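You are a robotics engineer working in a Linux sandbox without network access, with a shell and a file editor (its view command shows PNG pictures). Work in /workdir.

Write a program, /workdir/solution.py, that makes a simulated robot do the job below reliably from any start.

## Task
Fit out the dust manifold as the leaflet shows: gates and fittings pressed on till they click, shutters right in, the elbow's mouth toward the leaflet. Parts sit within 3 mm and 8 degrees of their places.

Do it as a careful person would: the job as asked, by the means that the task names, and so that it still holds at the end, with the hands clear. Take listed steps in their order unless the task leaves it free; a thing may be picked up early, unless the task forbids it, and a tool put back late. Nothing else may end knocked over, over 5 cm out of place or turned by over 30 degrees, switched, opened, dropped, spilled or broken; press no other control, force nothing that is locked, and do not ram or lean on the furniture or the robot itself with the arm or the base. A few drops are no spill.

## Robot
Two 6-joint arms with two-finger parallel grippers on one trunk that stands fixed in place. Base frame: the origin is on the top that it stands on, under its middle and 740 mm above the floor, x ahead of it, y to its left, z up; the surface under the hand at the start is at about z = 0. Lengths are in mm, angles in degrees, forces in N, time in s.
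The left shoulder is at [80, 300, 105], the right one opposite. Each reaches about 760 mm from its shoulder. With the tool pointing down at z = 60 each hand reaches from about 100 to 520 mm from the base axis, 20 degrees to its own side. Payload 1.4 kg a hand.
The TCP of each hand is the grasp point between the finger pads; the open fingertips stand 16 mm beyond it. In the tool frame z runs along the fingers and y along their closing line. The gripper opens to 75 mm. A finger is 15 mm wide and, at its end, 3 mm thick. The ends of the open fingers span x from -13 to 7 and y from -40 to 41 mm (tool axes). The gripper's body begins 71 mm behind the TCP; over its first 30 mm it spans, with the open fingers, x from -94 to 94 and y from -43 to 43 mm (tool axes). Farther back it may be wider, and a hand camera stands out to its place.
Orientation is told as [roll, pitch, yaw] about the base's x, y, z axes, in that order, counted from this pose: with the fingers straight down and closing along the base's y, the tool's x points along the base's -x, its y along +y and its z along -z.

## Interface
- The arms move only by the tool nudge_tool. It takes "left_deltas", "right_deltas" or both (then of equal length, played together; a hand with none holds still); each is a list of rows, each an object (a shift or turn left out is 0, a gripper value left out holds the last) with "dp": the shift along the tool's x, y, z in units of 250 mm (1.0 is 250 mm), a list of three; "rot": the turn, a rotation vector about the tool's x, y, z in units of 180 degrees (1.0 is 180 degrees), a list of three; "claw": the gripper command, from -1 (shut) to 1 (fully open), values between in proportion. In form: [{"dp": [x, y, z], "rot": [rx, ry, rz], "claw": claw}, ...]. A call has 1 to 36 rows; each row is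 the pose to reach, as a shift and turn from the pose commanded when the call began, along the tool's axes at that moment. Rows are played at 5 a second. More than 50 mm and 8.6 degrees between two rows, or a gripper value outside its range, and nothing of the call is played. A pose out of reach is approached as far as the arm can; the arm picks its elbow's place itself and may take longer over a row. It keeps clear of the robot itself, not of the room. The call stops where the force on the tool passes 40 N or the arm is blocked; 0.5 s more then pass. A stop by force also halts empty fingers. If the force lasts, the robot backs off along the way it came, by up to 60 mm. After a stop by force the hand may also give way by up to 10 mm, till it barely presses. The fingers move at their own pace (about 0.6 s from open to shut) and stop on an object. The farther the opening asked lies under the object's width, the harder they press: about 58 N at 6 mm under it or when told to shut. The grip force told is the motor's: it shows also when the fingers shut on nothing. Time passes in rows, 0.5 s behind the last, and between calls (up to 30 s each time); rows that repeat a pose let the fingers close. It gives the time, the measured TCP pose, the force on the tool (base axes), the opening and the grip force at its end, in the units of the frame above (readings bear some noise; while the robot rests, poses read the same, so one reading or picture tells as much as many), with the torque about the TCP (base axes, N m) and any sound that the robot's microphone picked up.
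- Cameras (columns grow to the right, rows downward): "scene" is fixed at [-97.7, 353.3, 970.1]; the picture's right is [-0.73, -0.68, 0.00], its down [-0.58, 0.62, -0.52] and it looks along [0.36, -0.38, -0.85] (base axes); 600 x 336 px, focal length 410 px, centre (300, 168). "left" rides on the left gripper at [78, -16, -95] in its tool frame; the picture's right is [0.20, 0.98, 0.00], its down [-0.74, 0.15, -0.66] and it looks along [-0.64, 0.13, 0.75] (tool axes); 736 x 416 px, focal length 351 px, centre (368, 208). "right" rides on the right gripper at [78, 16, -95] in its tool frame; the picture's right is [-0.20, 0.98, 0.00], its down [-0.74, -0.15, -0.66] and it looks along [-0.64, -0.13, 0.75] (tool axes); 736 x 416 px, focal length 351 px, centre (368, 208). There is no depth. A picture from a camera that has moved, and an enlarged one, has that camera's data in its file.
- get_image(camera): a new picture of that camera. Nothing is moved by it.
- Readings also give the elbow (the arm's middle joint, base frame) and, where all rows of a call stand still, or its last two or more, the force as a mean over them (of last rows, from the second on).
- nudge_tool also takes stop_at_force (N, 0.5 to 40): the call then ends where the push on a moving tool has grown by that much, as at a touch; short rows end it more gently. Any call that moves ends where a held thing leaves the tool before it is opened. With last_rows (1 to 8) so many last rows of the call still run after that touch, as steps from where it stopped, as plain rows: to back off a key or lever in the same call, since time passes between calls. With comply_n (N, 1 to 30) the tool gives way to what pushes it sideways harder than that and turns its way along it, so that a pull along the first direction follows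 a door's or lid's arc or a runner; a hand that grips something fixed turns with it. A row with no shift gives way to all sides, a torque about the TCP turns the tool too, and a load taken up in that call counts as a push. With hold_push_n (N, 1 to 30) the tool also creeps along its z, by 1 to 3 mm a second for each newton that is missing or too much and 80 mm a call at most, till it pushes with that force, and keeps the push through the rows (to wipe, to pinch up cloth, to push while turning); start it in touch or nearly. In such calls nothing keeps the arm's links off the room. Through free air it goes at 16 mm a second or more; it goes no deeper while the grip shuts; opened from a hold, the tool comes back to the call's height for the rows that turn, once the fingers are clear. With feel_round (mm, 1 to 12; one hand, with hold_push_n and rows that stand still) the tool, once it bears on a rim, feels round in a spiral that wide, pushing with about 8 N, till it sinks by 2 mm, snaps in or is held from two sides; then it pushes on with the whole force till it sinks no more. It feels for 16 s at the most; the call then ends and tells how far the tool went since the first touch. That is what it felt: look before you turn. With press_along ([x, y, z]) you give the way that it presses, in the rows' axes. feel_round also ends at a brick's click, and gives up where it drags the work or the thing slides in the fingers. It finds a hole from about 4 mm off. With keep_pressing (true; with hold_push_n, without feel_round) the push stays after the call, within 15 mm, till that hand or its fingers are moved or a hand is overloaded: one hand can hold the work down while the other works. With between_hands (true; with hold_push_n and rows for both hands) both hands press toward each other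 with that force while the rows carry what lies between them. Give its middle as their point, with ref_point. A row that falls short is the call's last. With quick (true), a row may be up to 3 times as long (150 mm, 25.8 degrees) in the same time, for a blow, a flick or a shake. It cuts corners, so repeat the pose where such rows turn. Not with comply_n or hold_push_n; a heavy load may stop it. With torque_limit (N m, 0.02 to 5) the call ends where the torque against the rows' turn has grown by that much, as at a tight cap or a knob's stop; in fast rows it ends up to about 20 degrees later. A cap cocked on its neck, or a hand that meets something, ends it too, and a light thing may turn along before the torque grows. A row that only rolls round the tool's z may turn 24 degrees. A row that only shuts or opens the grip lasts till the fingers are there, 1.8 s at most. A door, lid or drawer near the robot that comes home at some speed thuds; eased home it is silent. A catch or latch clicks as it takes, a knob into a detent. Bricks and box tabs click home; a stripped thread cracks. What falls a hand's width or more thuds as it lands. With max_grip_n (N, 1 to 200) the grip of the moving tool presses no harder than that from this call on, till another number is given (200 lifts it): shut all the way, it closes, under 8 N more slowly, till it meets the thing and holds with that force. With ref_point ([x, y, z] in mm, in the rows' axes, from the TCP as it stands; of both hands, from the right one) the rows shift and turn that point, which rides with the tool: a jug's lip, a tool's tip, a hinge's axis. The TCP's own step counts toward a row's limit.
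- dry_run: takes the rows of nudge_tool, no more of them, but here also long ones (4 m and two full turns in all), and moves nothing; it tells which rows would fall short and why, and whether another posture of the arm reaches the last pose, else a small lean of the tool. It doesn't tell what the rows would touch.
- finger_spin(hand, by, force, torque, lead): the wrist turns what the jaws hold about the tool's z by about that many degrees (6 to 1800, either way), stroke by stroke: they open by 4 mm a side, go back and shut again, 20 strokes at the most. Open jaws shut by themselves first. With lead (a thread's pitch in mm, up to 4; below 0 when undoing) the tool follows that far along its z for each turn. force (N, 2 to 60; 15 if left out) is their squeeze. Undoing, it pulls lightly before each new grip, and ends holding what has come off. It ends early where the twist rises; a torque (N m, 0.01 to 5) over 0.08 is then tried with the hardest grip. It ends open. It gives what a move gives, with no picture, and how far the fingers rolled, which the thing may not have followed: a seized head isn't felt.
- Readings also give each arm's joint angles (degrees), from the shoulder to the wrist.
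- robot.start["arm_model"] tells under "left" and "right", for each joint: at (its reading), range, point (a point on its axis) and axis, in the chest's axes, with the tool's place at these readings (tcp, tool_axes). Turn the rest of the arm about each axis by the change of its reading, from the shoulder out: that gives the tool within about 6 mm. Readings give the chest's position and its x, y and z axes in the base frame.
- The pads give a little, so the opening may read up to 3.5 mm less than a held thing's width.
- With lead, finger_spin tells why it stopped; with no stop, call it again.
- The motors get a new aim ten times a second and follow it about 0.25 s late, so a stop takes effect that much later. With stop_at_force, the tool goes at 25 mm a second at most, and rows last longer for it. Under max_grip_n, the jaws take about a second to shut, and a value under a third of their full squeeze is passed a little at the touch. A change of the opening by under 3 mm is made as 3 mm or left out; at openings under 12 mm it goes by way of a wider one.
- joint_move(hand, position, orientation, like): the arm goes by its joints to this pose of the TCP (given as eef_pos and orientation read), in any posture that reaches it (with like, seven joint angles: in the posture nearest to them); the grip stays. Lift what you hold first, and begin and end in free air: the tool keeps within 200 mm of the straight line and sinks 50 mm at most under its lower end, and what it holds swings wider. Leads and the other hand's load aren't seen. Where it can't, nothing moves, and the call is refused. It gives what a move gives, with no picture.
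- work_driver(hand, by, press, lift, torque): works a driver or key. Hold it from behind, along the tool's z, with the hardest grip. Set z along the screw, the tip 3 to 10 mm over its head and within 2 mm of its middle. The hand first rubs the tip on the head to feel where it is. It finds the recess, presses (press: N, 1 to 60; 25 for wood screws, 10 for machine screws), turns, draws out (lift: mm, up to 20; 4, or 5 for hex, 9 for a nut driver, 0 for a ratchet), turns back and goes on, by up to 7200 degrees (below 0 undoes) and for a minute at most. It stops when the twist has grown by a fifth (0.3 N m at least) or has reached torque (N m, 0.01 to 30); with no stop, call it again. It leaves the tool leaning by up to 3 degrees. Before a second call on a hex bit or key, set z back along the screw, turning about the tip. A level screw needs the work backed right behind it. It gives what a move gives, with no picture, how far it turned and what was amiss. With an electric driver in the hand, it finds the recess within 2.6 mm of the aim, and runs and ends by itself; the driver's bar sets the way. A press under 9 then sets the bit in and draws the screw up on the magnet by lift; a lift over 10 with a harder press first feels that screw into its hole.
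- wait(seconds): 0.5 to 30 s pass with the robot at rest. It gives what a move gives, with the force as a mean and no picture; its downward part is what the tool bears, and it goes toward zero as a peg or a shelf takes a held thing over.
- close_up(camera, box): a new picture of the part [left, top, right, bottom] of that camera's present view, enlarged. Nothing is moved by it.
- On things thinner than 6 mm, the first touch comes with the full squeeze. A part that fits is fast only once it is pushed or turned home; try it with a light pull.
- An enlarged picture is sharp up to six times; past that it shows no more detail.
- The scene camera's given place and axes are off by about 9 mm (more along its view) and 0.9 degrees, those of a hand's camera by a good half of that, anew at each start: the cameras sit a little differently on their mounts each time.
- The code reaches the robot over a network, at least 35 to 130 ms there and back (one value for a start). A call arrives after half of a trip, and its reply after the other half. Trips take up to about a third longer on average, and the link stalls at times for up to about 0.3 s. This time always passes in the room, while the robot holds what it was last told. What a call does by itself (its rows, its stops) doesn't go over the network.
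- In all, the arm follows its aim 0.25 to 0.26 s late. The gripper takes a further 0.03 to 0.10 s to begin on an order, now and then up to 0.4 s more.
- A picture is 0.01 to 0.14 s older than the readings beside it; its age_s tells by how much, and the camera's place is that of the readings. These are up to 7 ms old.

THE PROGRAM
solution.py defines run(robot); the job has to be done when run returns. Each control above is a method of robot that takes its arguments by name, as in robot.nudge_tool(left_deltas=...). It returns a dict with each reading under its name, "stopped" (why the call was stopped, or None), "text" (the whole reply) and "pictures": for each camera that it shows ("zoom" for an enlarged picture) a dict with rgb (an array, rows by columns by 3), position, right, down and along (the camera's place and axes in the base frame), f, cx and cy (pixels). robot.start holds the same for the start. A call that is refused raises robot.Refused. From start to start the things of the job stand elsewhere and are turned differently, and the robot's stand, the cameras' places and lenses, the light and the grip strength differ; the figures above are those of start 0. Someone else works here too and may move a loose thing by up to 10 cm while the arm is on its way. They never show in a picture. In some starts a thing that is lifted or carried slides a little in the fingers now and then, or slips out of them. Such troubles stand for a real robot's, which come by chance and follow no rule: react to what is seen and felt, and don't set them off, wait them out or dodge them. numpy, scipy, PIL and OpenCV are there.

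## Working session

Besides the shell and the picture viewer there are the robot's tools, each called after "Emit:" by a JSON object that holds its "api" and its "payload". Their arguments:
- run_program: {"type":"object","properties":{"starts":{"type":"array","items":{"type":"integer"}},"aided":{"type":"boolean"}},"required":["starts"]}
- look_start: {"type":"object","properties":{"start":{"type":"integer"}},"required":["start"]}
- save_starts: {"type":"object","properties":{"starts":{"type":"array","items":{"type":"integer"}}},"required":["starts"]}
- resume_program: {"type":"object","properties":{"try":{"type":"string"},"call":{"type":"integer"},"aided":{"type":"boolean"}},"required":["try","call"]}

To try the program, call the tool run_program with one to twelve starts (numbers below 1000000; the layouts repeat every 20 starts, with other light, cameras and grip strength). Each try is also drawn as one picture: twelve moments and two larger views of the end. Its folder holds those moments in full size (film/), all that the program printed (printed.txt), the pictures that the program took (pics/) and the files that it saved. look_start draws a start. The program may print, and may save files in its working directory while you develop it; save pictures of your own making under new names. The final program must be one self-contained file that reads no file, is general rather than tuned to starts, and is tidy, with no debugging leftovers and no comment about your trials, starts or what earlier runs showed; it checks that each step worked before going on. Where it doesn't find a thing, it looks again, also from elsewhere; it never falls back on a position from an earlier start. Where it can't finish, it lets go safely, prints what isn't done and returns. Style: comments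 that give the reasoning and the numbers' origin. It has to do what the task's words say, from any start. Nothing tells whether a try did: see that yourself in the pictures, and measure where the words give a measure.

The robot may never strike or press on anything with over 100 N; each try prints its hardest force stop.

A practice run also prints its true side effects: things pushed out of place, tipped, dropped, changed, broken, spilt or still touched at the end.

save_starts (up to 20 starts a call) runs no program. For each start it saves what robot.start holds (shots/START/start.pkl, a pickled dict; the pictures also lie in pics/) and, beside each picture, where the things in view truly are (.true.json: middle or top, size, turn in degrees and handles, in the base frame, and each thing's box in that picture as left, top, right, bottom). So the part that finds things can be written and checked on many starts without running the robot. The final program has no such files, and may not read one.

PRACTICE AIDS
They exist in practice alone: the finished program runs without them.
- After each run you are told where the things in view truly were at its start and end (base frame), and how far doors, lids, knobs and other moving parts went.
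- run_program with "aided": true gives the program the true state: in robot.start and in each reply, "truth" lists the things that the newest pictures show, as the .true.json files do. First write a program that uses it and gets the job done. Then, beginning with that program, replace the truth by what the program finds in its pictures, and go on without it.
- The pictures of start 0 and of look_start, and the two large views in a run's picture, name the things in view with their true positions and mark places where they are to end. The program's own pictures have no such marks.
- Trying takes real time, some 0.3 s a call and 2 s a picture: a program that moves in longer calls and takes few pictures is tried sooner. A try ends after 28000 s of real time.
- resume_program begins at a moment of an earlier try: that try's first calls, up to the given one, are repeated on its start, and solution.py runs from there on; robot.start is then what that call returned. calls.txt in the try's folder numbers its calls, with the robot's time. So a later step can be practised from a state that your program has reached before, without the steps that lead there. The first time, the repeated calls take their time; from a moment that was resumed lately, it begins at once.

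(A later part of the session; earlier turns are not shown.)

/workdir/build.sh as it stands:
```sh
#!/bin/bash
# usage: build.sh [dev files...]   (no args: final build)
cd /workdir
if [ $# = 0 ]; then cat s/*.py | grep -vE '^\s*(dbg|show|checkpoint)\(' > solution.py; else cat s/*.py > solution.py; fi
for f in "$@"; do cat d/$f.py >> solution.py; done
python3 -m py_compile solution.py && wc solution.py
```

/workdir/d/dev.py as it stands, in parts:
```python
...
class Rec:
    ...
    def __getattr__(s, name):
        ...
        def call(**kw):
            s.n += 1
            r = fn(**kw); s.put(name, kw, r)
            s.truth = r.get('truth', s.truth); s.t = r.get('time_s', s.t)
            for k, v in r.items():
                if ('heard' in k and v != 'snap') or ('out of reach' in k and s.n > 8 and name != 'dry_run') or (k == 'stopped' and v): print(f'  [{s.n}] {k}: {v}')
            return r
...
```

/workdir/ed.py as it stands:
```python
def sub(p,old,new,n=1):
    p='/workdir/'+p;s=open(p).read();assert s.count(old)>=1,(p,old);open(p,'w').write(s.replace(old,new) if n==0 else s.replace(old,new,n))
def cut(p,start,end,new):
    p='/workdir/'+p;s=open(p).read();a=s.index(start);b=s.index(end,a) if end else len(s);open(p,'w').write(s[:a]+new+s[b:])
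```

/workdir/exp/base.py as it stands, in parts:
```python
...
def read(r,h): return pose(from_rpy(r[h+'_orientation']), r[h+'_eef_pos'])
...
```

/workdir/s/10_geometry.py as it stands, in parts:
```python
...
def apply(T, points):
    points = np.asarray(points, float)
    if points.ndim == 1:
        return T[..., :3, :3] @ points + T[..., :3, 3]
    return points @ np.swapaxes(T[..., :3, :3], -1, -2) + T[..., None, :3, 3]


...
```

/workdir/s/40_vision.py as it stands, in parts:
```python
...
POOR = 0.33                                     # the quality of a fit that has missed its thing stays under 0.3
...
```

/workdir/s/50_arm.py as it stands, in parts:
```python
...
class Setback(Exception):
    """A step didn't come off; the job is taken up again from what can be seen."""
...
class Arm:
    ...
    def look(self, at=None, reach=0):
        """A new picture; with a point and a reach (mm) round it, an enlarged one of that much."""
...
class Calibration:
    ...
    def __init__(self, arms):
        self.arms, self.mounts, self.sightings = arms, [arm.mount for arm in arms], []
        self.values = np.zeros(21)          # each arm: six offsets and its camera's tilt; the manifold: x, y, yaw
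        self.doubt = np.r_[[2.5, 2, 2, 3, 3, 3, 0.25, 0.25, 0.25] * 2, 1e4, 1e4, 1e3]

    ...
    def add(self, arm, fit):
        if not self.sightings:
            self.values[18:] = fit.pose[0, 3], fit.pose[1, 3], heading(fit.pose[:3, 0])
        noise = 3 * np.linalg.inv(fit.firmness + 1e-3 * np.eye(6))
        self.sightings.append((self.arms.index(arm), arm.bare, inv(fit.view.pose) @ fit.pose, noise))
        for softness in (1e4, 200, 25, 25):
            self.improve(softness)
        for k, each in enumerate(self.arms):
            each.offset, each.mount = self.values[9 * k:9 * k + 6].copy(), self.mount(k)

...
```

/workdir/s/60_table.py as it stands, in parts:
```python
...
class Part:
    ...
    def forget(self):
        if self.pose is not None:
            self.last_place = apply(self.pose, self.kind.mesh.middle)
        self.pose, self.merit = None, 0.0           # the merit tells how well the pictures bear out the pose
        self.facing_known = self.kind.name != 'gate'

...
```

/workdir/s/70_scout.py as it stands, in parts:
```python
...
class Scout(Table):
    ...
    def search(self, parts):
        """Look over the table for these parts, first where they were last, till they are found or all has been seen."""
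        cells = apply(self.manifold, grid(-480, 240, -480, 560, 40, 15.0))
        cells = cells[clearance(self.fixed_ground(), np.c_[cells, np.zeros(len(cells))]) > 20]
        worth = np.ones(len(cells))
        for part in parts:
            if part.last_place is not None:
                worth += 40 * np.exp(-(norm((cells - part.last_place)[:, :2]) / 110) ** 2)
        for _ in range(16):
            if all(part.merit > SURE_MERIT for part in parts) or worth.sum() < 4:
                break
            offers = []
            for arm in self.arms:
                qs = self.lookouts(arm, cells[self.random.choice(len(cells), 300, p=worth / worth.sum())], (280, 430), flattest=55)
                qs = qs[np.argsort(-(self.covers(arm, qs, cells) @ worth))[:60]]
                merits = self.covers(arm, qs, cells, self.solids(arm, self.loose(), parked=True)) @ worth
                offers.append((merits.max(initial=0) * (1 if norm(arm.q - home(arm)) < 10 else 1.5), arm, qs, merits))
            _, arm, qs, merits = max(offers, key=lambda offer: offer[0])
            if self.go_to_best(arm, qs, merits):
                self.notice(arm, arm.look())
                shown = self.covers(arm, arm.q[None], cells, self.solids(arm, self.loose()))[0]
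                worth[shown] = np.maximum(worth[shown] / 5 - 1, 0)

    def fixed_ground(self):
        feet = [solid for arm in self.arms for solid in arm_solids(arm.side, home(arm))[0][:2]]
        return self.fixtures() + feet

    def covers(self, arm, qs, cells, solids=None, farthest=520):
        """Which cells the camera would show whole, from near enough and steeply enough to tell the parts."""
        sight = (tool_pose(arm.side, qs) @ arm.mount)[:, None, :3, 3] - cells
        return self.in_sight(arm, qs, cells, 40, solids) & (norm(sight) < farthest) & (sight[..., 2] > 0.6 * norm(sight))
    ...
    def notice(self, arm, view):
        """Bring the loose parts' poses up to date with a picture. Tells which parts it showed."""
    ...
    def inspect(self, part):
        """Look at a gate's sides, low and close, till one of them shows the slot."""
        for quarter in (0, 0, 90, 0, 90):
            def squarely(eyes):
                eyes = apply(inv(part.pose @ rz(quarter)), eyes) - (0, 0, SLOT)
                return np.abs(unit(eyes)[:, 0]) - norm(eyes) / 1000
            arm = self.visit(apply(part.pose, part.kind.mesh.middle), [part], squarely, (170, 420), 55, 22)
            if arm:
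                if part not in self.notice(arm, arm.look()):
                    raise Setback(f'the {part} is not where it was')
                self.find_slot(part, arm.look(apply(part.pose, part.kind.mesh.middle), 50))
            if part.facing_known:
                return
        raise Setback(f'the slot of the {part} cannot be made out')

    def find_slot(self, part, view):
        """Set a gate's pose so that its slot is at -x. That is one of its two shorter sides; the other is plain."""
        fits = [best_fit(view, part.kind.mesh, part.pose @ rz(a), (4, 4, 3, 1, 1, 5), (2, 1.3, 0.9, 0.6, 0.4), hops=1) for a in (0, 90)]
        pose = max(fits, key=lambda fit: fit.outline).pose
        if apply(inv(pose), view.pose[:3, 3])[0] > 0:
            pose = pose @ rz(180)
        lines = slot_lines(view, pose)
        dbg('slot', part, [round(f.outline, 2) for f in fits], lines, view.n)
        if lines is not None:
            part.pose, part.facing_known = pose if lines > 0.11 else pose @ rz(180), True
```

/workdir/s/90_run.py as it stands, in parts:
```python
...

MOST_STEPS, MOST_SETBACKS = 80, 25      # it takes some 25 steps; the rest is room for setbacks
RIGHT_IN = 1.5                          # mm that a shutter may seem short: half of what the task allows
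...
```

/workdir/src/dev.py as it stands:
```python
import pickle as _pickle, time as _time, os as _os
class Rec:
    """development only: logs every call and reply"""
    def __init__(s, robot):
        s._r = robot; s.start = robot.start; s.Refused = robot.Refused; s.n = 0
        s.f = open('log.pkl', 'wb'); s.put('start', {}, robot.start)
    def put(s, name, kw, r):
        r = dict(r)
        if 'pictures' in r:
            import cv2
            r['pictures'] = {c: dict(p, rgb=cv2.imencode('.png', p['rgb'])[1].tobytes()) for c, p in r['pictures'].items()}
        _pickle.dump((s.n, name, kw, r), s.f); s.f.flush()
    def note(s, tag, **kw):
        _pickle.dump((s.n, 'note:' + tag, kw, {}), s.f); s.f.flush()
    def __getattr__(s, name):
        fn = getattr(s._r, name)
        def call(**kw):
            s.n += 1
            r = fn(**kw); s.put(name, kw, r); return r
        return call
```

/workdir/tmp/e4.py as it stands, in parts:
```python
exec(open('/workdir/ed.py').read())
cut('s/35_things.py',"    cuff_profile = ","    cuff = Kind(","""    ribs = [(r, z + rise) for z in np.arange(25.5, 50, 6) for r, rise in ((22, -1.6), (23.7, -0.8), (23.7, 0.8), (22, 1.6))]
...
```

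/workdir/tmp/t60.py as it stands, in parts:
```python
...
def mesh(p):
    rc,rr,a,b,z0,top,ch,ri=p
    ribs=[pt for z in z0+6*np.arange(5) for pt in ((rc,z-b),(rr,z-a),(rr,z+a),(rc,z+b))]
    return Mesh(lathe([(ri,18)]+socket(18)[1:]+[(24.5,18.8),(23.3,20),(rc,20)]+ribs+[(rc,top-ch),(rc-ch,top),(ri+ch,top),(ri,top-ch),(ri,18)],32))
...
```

```bash
cd /workdir; cat sh.py; for s in 44 37 46; do echo "--- $s"; grep -v "^   run\|checkpoint\|sight " runs/023_start$s/debug.txt | cut -c1-170 | sed -n 1,42p; done
```

```text
# usage: sh.py RUN views(a-b or a,b,c) [labels|all] [cols] : montage of the fits shown
import sys;exec(open('/workdir/dl.py').read())
K=make_kinds();M={k:v.mesh for k,v in K.items()};M['collar']=Mesh(collar_skin());M['manifold']=manifold_mesh()
want=set(n for w in sys.argv[2].split(',') for n in range(int(w.split('-')[0]),int(w.split('-')[-1])+1));L=load(sys.argv[1],False);labels=sys.argv[3].split(',') if len(sys.argv)>3 and sys.argv[3]!='all' else None
S={e[2]['view']:e[2] for e in L if e[1]=='note:show'};ims=[]
for v in views(sys.argv[1]):
    s=S.get(v.n,dict(label='look',poses=[]))
    if v.n in want and (labels is None or s['label'] in labels):
        ims.append(label(cv2.resize(draw(v,[(M[n],P,c) for (n,P),c in zip(s['poses'],[(255,0,255),(0,255,255),(0,255,0)])]),(736,416)),f"{v.n} {s['label']}"))
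cols=int(sys.argv[4]) if len(sys.argv)>4 else 3
print(len(ims));save(ims[:cols*cols+cols],cols=cols,w=min(736,1600//cols))
--- 44
slot red gate [np.float64(0.65), np.float64(0.46)] 0.400270779832673 64
slot yellow gate [np.float64(0.64), np.float64(0.31)] 0.013075787245683479 68
slot green gate [np.float64(0.45), np.float64(0.43)] 0.4764366666752 72
slot blue gate [np.float64(0.63), np.float64(0.41)] 0.030113699950708117 76
== green gate right lean 22 width 56 to green [415.25 -53.96  57.2    0.     0.    -1.08]
[82] refind green gate [-16.02  11.73  -7.81  -0.53  -0.25  -0.62] 0.63 0.50 311 [0, 80, 80]
[84] refind green gate [-0.95 -0.25  0.9   0.09 -0.01 -0.25] 0.67 0.54 313 [103, 103, 103]
  width 55.8 56 grip off [ 0.36 -1.45  0.42  0.11  0.31 -0.24]
[91] in hand [ 0.   -3.34 -0.93 -1.19  0.36 -0.79] 0.67 0.58 287 95 55.8
[95] in hand [ 0.23  0.12 -0.1  -0.28  0.04 -0.13] 0.69 0.57 221 70 55.8
[95] host [-4.05 -0.44 -0.34 -0.12 -0.02  0.01] 0.57 0.53 228
   part from seat [ 2.67 -0.11 31.22  0.02  0.65  0.33]
[99] in hand [ 0.04 -0.05 -0.09  0.08  0.01  0.07] 0.68 0.59 269 88 55.8
[99] host [-0.03 -0.02 -0.58 -0.13 -0.07  0.02] 0.54 0.54 167
   part from seat [ 0.09 -0.55 21.71 -0.21  0.55  0.93]
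  entered [-0.62  0.59  0.42  0.34 -0.55 -1.09] F [ 0.  -0.2  3.7] lag [ 0.4   1.6   0.41 -0.71 -0.62 -0.54]
  entered [-0.62  0.59  0.42  0.34 -0.55 -1.09] F [ 0.  -0.2  3.7] lag [ 0.4   1.6   0.41 -0.71 -0.62 -0.54]
  pressed 12 [0.2  1.13 0.01 0.09 0.08 0.32] F [-1.8 -0.7 10.5] lag [-0.36  4.26  1.65  2.96  1.66  0.5 ] 
  pressed 19 [-0.45  0.12  0.18  0.54 -0.6  -0.54] F [ 2.7  1.9 13.4] lag [-0.37  3.96  3.87  7.84  0.95 -0.42] 
  pressed 25 [-0.84  0.24 -2.73  0.06  0.83  0.03] F [-3.3 -2.4 21.6] lag [-0.2   7.47  4.33  5.23  2.56  0.62] snap
== red gate left lean 30 width 40 to None [ 287.52 -112.66    0.      0.      0.    -76.77]
[113] refind red gate [-2.54 -2.57  1.15  0.02 -0.02 -0.12] 0.72 0.51 323 [97, 97, 97]
[115] refind red gate [-0.71 -0.65  0.54  0.09  0.01  0.06] 0.70 0.56 314 [112, 112, 112]
  width 38.9 40 grip off [ 0.44 -0.14 -0.06  0.26 -0.19  0.56]
[120] in hand [-0.1  -0.98 -1.5  -0.38 -1.21 -0.05] 0.26 0.34 289 38 38.9
[120] SETBACK the red gate cannot be made out in the hand
  put down -3 [-0.41 -0.22  3.2   0.02  0.13 -0.08] lag [ 0.34  1.4   1.89 -2.49 -0.63 -0.72] [0.3 0.  7.5]
[130] refind red gate [-3.91 -4.48  0.18 -0.12  0.13 -0.39] 0.73 0.50 322 [94, 94, 94]
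== red gate left lean 22 width 56 to red [418.63 126.01  57.2    0.     0.    -1.08]
[133] refind red gate [-0.74  0.88 -0.6  -0.06  0.42  0.03] 0.74 0.52 322 [98, 99, 98]
[135] refind red gate [-1.69 -0.74  0.45  0.   -0.34 -0.05] 0.71 0.56 315 [111, 111, 111]
  width 55.8 56 grip off [-1.01  0.33  0.08  0.   -0.38  1.1 ]
[140] in hand [-1.7   0.32 -0.08  0.91 41.62 -0.2 ] 0.47 0.31 241 39 55.4
[144] in hand [ 0.64  0.31 -1.5   0.71 -1.42  0.39] 0.40 0.33 241 39 55.4
[144] host [ 1.34 -3.89 -0.9   0.11  0.57  0.  ] 0.56 0.58 203
   part from seat [-5.89  4.43 31.76  0.36 -1.09 -0.97]
[154] in hand [-1.3   0.38  3.22  0.13  0.06 -0.93] 0.42 0.33 242 39 55.4
[154] host [ 0.39 -1.12  0.39 -0.04  0.26 -0.  ] 0.69 0.67 204
   part from seat [ 8.65 -4.68 30.83 -3.59 -2.47  1.1 ]
[163] in hand [ 0.53 -0.23 -1.8   0.4  -0.15 -0.09] 0.43 0.35 241 42 55.4
[163] host [-0.43 -1.36  0.17 -0.11  0.1   0.04] 0.67 0.65 205
   part from seat [ 7.52 -2.8  31.07 -1.71 -3.2   0.15]
--- 37
slot red gate [np.float64(0.67), np.float64(0.43)] 0.007887478709169393 81
slot yellow gate [np.float64(0.64), np.float64(0.38)] 0.3483277404769005 86
  [87] big lag [-0.23  3.47 -4.77  3.05 -1.19  0.85] at [-60.54  59.15  25.9   60.13 -23.61  -0.48]
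  [88] big lag [ 0.32  3.15 -4.28  2.66 -0.83  0.81] at [-59.64  59.15  25.9   60.13 -23.61  -0.48]
slot green gate [np.float64(0.6), np.float64(0.49)] 0.6624475886937695 90
[92] SETBACK the blue gate is not where it was
[94] SETBACK the blue gate is not where it was
[96] SETBACK the blue gate is not where it was
[98] SETBACK the blue gate is not where it was
[100] SETBACK the blue gate is not where it was
[102] SETBACK the blue gate is not where it was
[104] SETBACK the blue gate is not where it was
[106] SETBACK the blue gate is not where it was
[108] SETBACK the blue gate is not where it was
[110] SETBACK the blue gate is not where it was
[112] SETBACK the blue gate is not where it was
[115] SETBACK the blue gate is not where it was
[117] SETBACK the blue gate is not where it was
[120] SETBACK the blue gate is not where it was
[122] SETBACK the blue gate is not where it was
[125] SETBACK the blue gate is not where it was
[127] SETBACK the blue gate is not where it was
[129] SETBACK the blue gate is not where it was
[131] SETBACK the blue gate is not where it was
[133] SETBACK the blue gate is not where it was
[135] SETBACK the blue gate is not where it was
[137] SETBACK the blue gate is not where it was
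[139] SETBACK the blue gate is not where it was
[142] SETBACK the blue gate is not where it was
[144] SETBACK the blue gate is not where it was
[146] SETBACK the blue gate is not where it was
--- 46
slot red gate [np.float64(0.72), np.float64(0.55)] 0.4603569984073692 63
slot yellow gate [np.float64(0.19), np.float64(0.12)] 0.5155264061272691 67
[70] SETBACK the green gate is not where it was
[72] SETBACK the green gate is not where it was
[74] SETBACK the green gate is not where it was
[76] SETBACK the green gate is not where it was
slot green gate [np.float64(0.04), np.float64(0.03)] 0.12498135231289709 80
slot blue gate [np.float64(0.49), np.float64(0.67)] 0.29621204636793674 84
== red gate left lean 22 width 56 to red [470.96 192.66  57.2    0.     0.     1.21]
[90] refind red gate [ 3.9  -1.24 -0.95 -0.41 -0.13  0.07] 0.78 0.56 320 [109, 109, 109]
[92] refind red gate [ 0.55 -3.28  0.32 -0.06 -0.08 -0.12] 0.74 0.61 311 [122, 59, 122]
  width 55.7 56 grip off [-0.56 -0.19  0.79  0.3  -0.33  0.83]
[99] in hand [-0.34  1.85 -0.32 -0.47 -0.26  0.06] 0.72 0.60 286 98 55.7
[103] in hand [ 0.63  0.55  1.41  0.46 -3.71  0.48] 0.72 0.70 245 95 55.7
[103] host [ 0.22 -1.04  1.45 -0.01  0.02 -0.02] 0.25 0.22 191
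[103] SETBACK the seat of the red gate cannot be made out
  put down -3 [-1.41 -0.12  5.6  -0.04  0.1   0.11] lag [ 0.57  1.27  2.39 -3.28  0.78  0.49] [-0.5 -0.5 11.4]
[113] refind red gate [-2.31  1.85  0.69 -0.46  0.96 -0.24] 0.76 0.60 325 [116, 116, 117]
== yellow gate left lean 22 width 56 to yellow [472.87 102.68  57.2    0.     0.     1.21]
[117] refind yellow gate [12.23 -9.95  3.49  0.32  1.43  0.41] 0.65 0.56 328 [18, 110, 110]
[119] refind yellow gate [ 2.23 -0.78 -1.11  0.12  0.05  0.  ] 0.68 0.66 313 [128, 128, 128]
  width 56.0 56 grip off [ 0.74  0.89  0.21 -0.21  0.12 -0.95]
[126] in hand [-0.45  1.73 -0.17 -0.39 -0.26 -2.07] 0.63 0.65 290 105 56.0
[130] in hand [ 0.51  0.59  0.97  0.17 -3.32  0.75] 0.61 0.67 225 80 55.7
[130] host [10.72  0.76  5.98 -0.01 -0.09  0.03] 0.52 0.59 72
   part from seat [-13.07  -1.98  25.89   0.21  -2.94  -1.  ]
[140] in hand [-0.04  0.12  0.08 -0.26  0.   -0.17] 0.66 0.65 286 103 55.7
[140] host [-2.15  0.36 -0.21 -0.04  0.01  0.01] 0.65 0.67 153
   part from seat [ 3.29 -0.42 20.07  0.79  0.02 -0.55]
[149] in hand [-0.03 -0.04 -0.01  0.09 -0.07  0.09] 0.66 0.66 300 110 55.7
[149] host [ 0.26 -0.2   0.22 -0.   -0.01 -0.02] 0.64 0.67 123
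   part from seat [-0.26 -0.11 18.25 -0.12  0.02  0.  ]
  entered [ 2.74 -0.11  1.86 -0.89 -0.16  0.98] F [ 3.8 -0.9  0. ] lag [ 0.31 -2.06  0.88 -0.74 -0.5  -0.05]
  entered [ 2.74 -0.11  1.86 -0.89 -0.16  0.98] F [ 3.8 -0.9  0. ] lag [ 0.31 -2.06  0.88 -0.74 -0.5  -0.05]
  pressed 12 [ 3.2  -0.79  0.14 -0.4  -0.63 -0.09] F [ 3.  -1.4  8.3] lag [-0.45  1.72  2.72  2.22  0.46 -0.91] 
  pressed 19 [ 1.43 -1.41 -0.73  0.4   0.31 -0.06] F [-1.7  0.2 16.5] lag [-0.23  5.83  3.85  3.18 -0.07  0.58] 
  pressed 25 [ 1.95 -0.56 -3.73 -0.89 -0.24  0.28] F [ 3.  -2.9 20.5] lag [ 0.38  5.84  4.09  5.   -1.09  0.49] snap
== red gate left lean 30 width 56 to red [470.96 192.66  57.2    0.     0.     1.21]
[161] refind red gate [ 2.02 -0.82  3.61  0.05 -0.21  0.11] 0.72 0.60 321 [53, 121, 121]
[163] refind red gate [ 1.95 -1.06 -0.93 -0.04  0.1  -0.01] 0.73 0.65 308 [125, 125, 125]
  width 56.0 56 grip off [ 0.68 -0.11  0.15 -0.28 -0.02 -0.98]
[170] in hand [ 0.55  1.89 -0.08 -0.85 -0.25 -1.43] 0.74 0.66 275 107 56.0
```

```bash
cd /workdir; export OMP_NUM_THREADS=1 OPENBLAS_NUM_THREADS=1; python3 sh.py 023_start44 115,120,135,140,144,154 all 3; cp tmp/m.png tmp/m1.png;  python3 sh.py 023_start37 89,90,92,94,96,98 all 3; cp tmp/m.png tmp/m2.png; python3 sh.py 023_start46 66,67,70,79,80,103 all 3
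```

```text
6
6
6
```

View /workdir/tmp/m1.png

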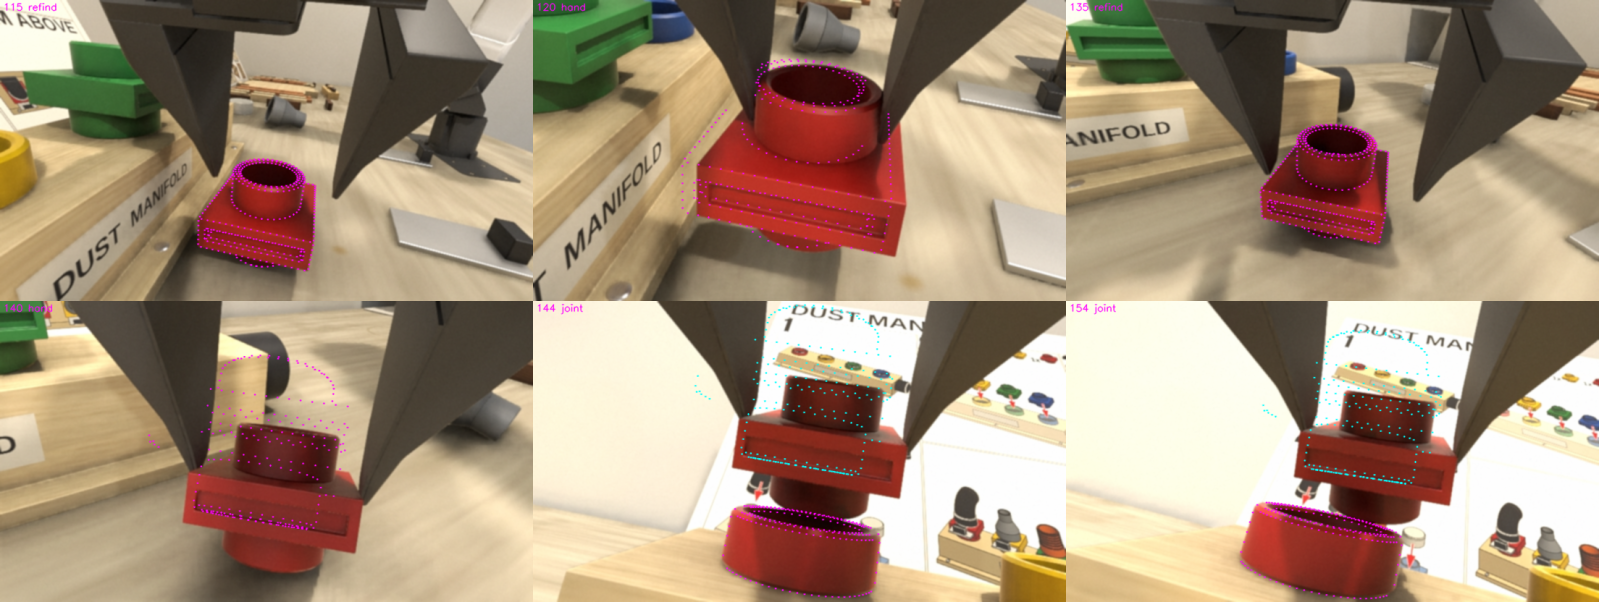

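View /workdir/tmp/m2.png

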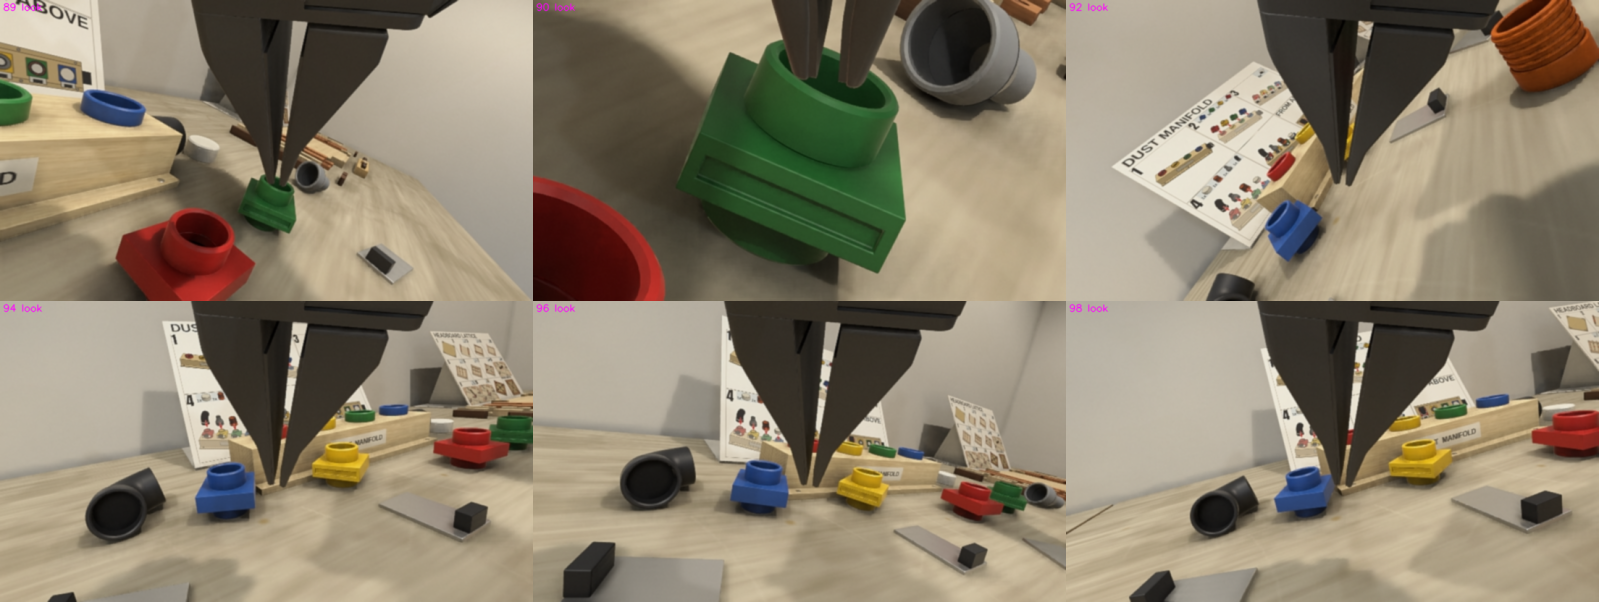

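View /workdir/tmp/m.png

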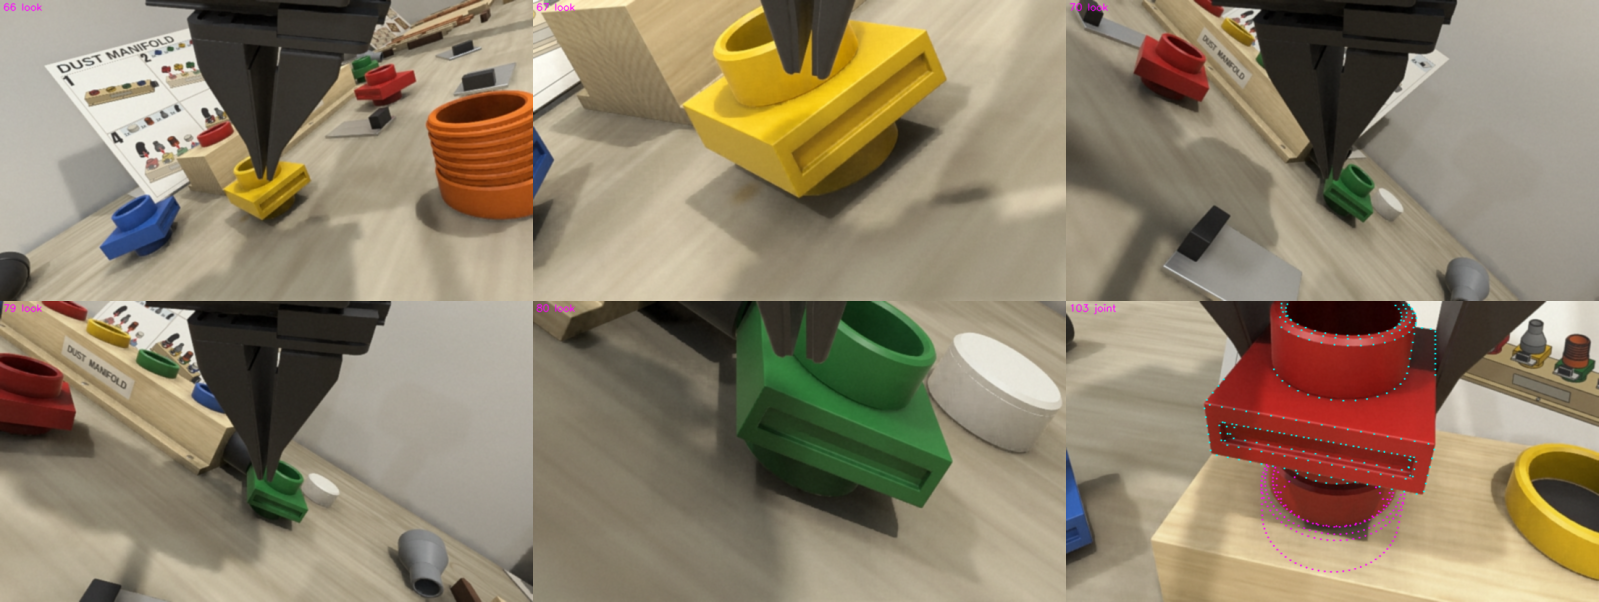

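```bash
cd /workdir; export OMP_NUM_THREADS=1 OPENBLAS_NUM_THREADS=1; cat > tmp/e1.py <<'E'
exec(open('/workdir/ed.py').read())
sub('s/50_arm.py',"self.arms, self.mounts, self.sightings = arms, [arm.mount for arm in arms], []","self.arms, self.mounts, self.sightings = arms, None, []")
sub('s/50_arm.py',"""        if not self.sightings:
            self.values[18:]""","""        if not self.sightings:
            self.mounts = [each.mount for each in self.arms]
            self.values[18:]""")
cut('s/70_scout.py',"            if arm:\n                if part not in self.notice","    def find_slot","""            if arm:
                self.notice(arm, arm.look())
                if part.pose is None:
                    raise Setback(f'the {part} is not where it was')
                self.find_slot(part, arm.look(apply(part.pose, part.kind.mesh.middle), 50))
            if part.facing_known:
                return
        part.forget()
        raise Setback(f'the slot of the {part} cannot be made out')

""")
sub('s/70_scout.py',"        if lines is not None:\n","        if lines is not None and max(fit.outline for fit in fits) > POOR:\n")
E
python3 tmp/e1.py; grep -h "^slot" runs/01[6-9]*/debug.txt | sed 's/np.float64//g' | awk '{gsub(/[][(),]/,"");m=$4>$5?$4:$5; print m, $6}' | sort -n | head -8; grep -n "advance" -A12 s/90_run.py | head -14; ./build.sh dev full
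```

```text
0.5 0.014122532079698935
0.54 0.019931523115594985
0.54 None
0.57 0.269351576909882
0.59 0.3450320890246914
0.6 0.41630113717529227
0.61 0.6050585821769152
0.62 0.009721728210805303
8:def advance(worker, todo):
9-    """Take one step toward fitting these parts: find what is missing, or make the cheapest move."""
10-    missing = [part for part in worker.loose() if part.pose is None]
11-    if missing:
12-        worker.search(missing)
13-    known = [part for part in todo if part.pose is not None]
14-    for part in known:
15-        if not part.facing_known:
16-            worker.inspect(part)
17-    move = min(filter(None, map(worker.plan, known)), key=lambda move: move.cost, default=None)
18-    if move is None:
19-        for part in known:
20-            part.forget()
--
  2122  14713 114190 solution.py
```

```bash
cd /workdir; export OMP_NUM_THREADS=1 OPENBLAS_NUM_THREADS=1; cat > tmp/e1.py <<'E'
exec(open('/workdir/ed.py').read())
sub('s/90_run.py',"""        if not part.facing_known:
            worker.inspect(part)
""","""        if not part.facing_known:
            return worker.inspect(part)
""")
sub('s/90_run.py',"find what is missing, or make the cheapest move.","find what is missing, then look for a gate's slot or make the cheapest move.")
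sub('s/90_run.py',"MOST_STEPS, MOST_SETBACKS = 80, 25      # it takes some 25 steps","MOST_STEPS, MOST_SETBACKS = 90, 20      # it takes some 35 steps")
sub('d/dev.py',"""if ('heard' in k and v != 'snap') or ('out of reach' in k and s.n > 8 and name != 'dry_run') or (k == 'stopped' and v): print""","""if ('heard' in k and v != 'snap'): print""")
E
python3 tmp/e1.py; ./build.sh dev full; df -h /workdir | tail -1; du -sh runs
```

```text
  2122  14700 114140 solution.py
/dev/vda        252G  7.6G   74G  10% /
5.8G	runs
```

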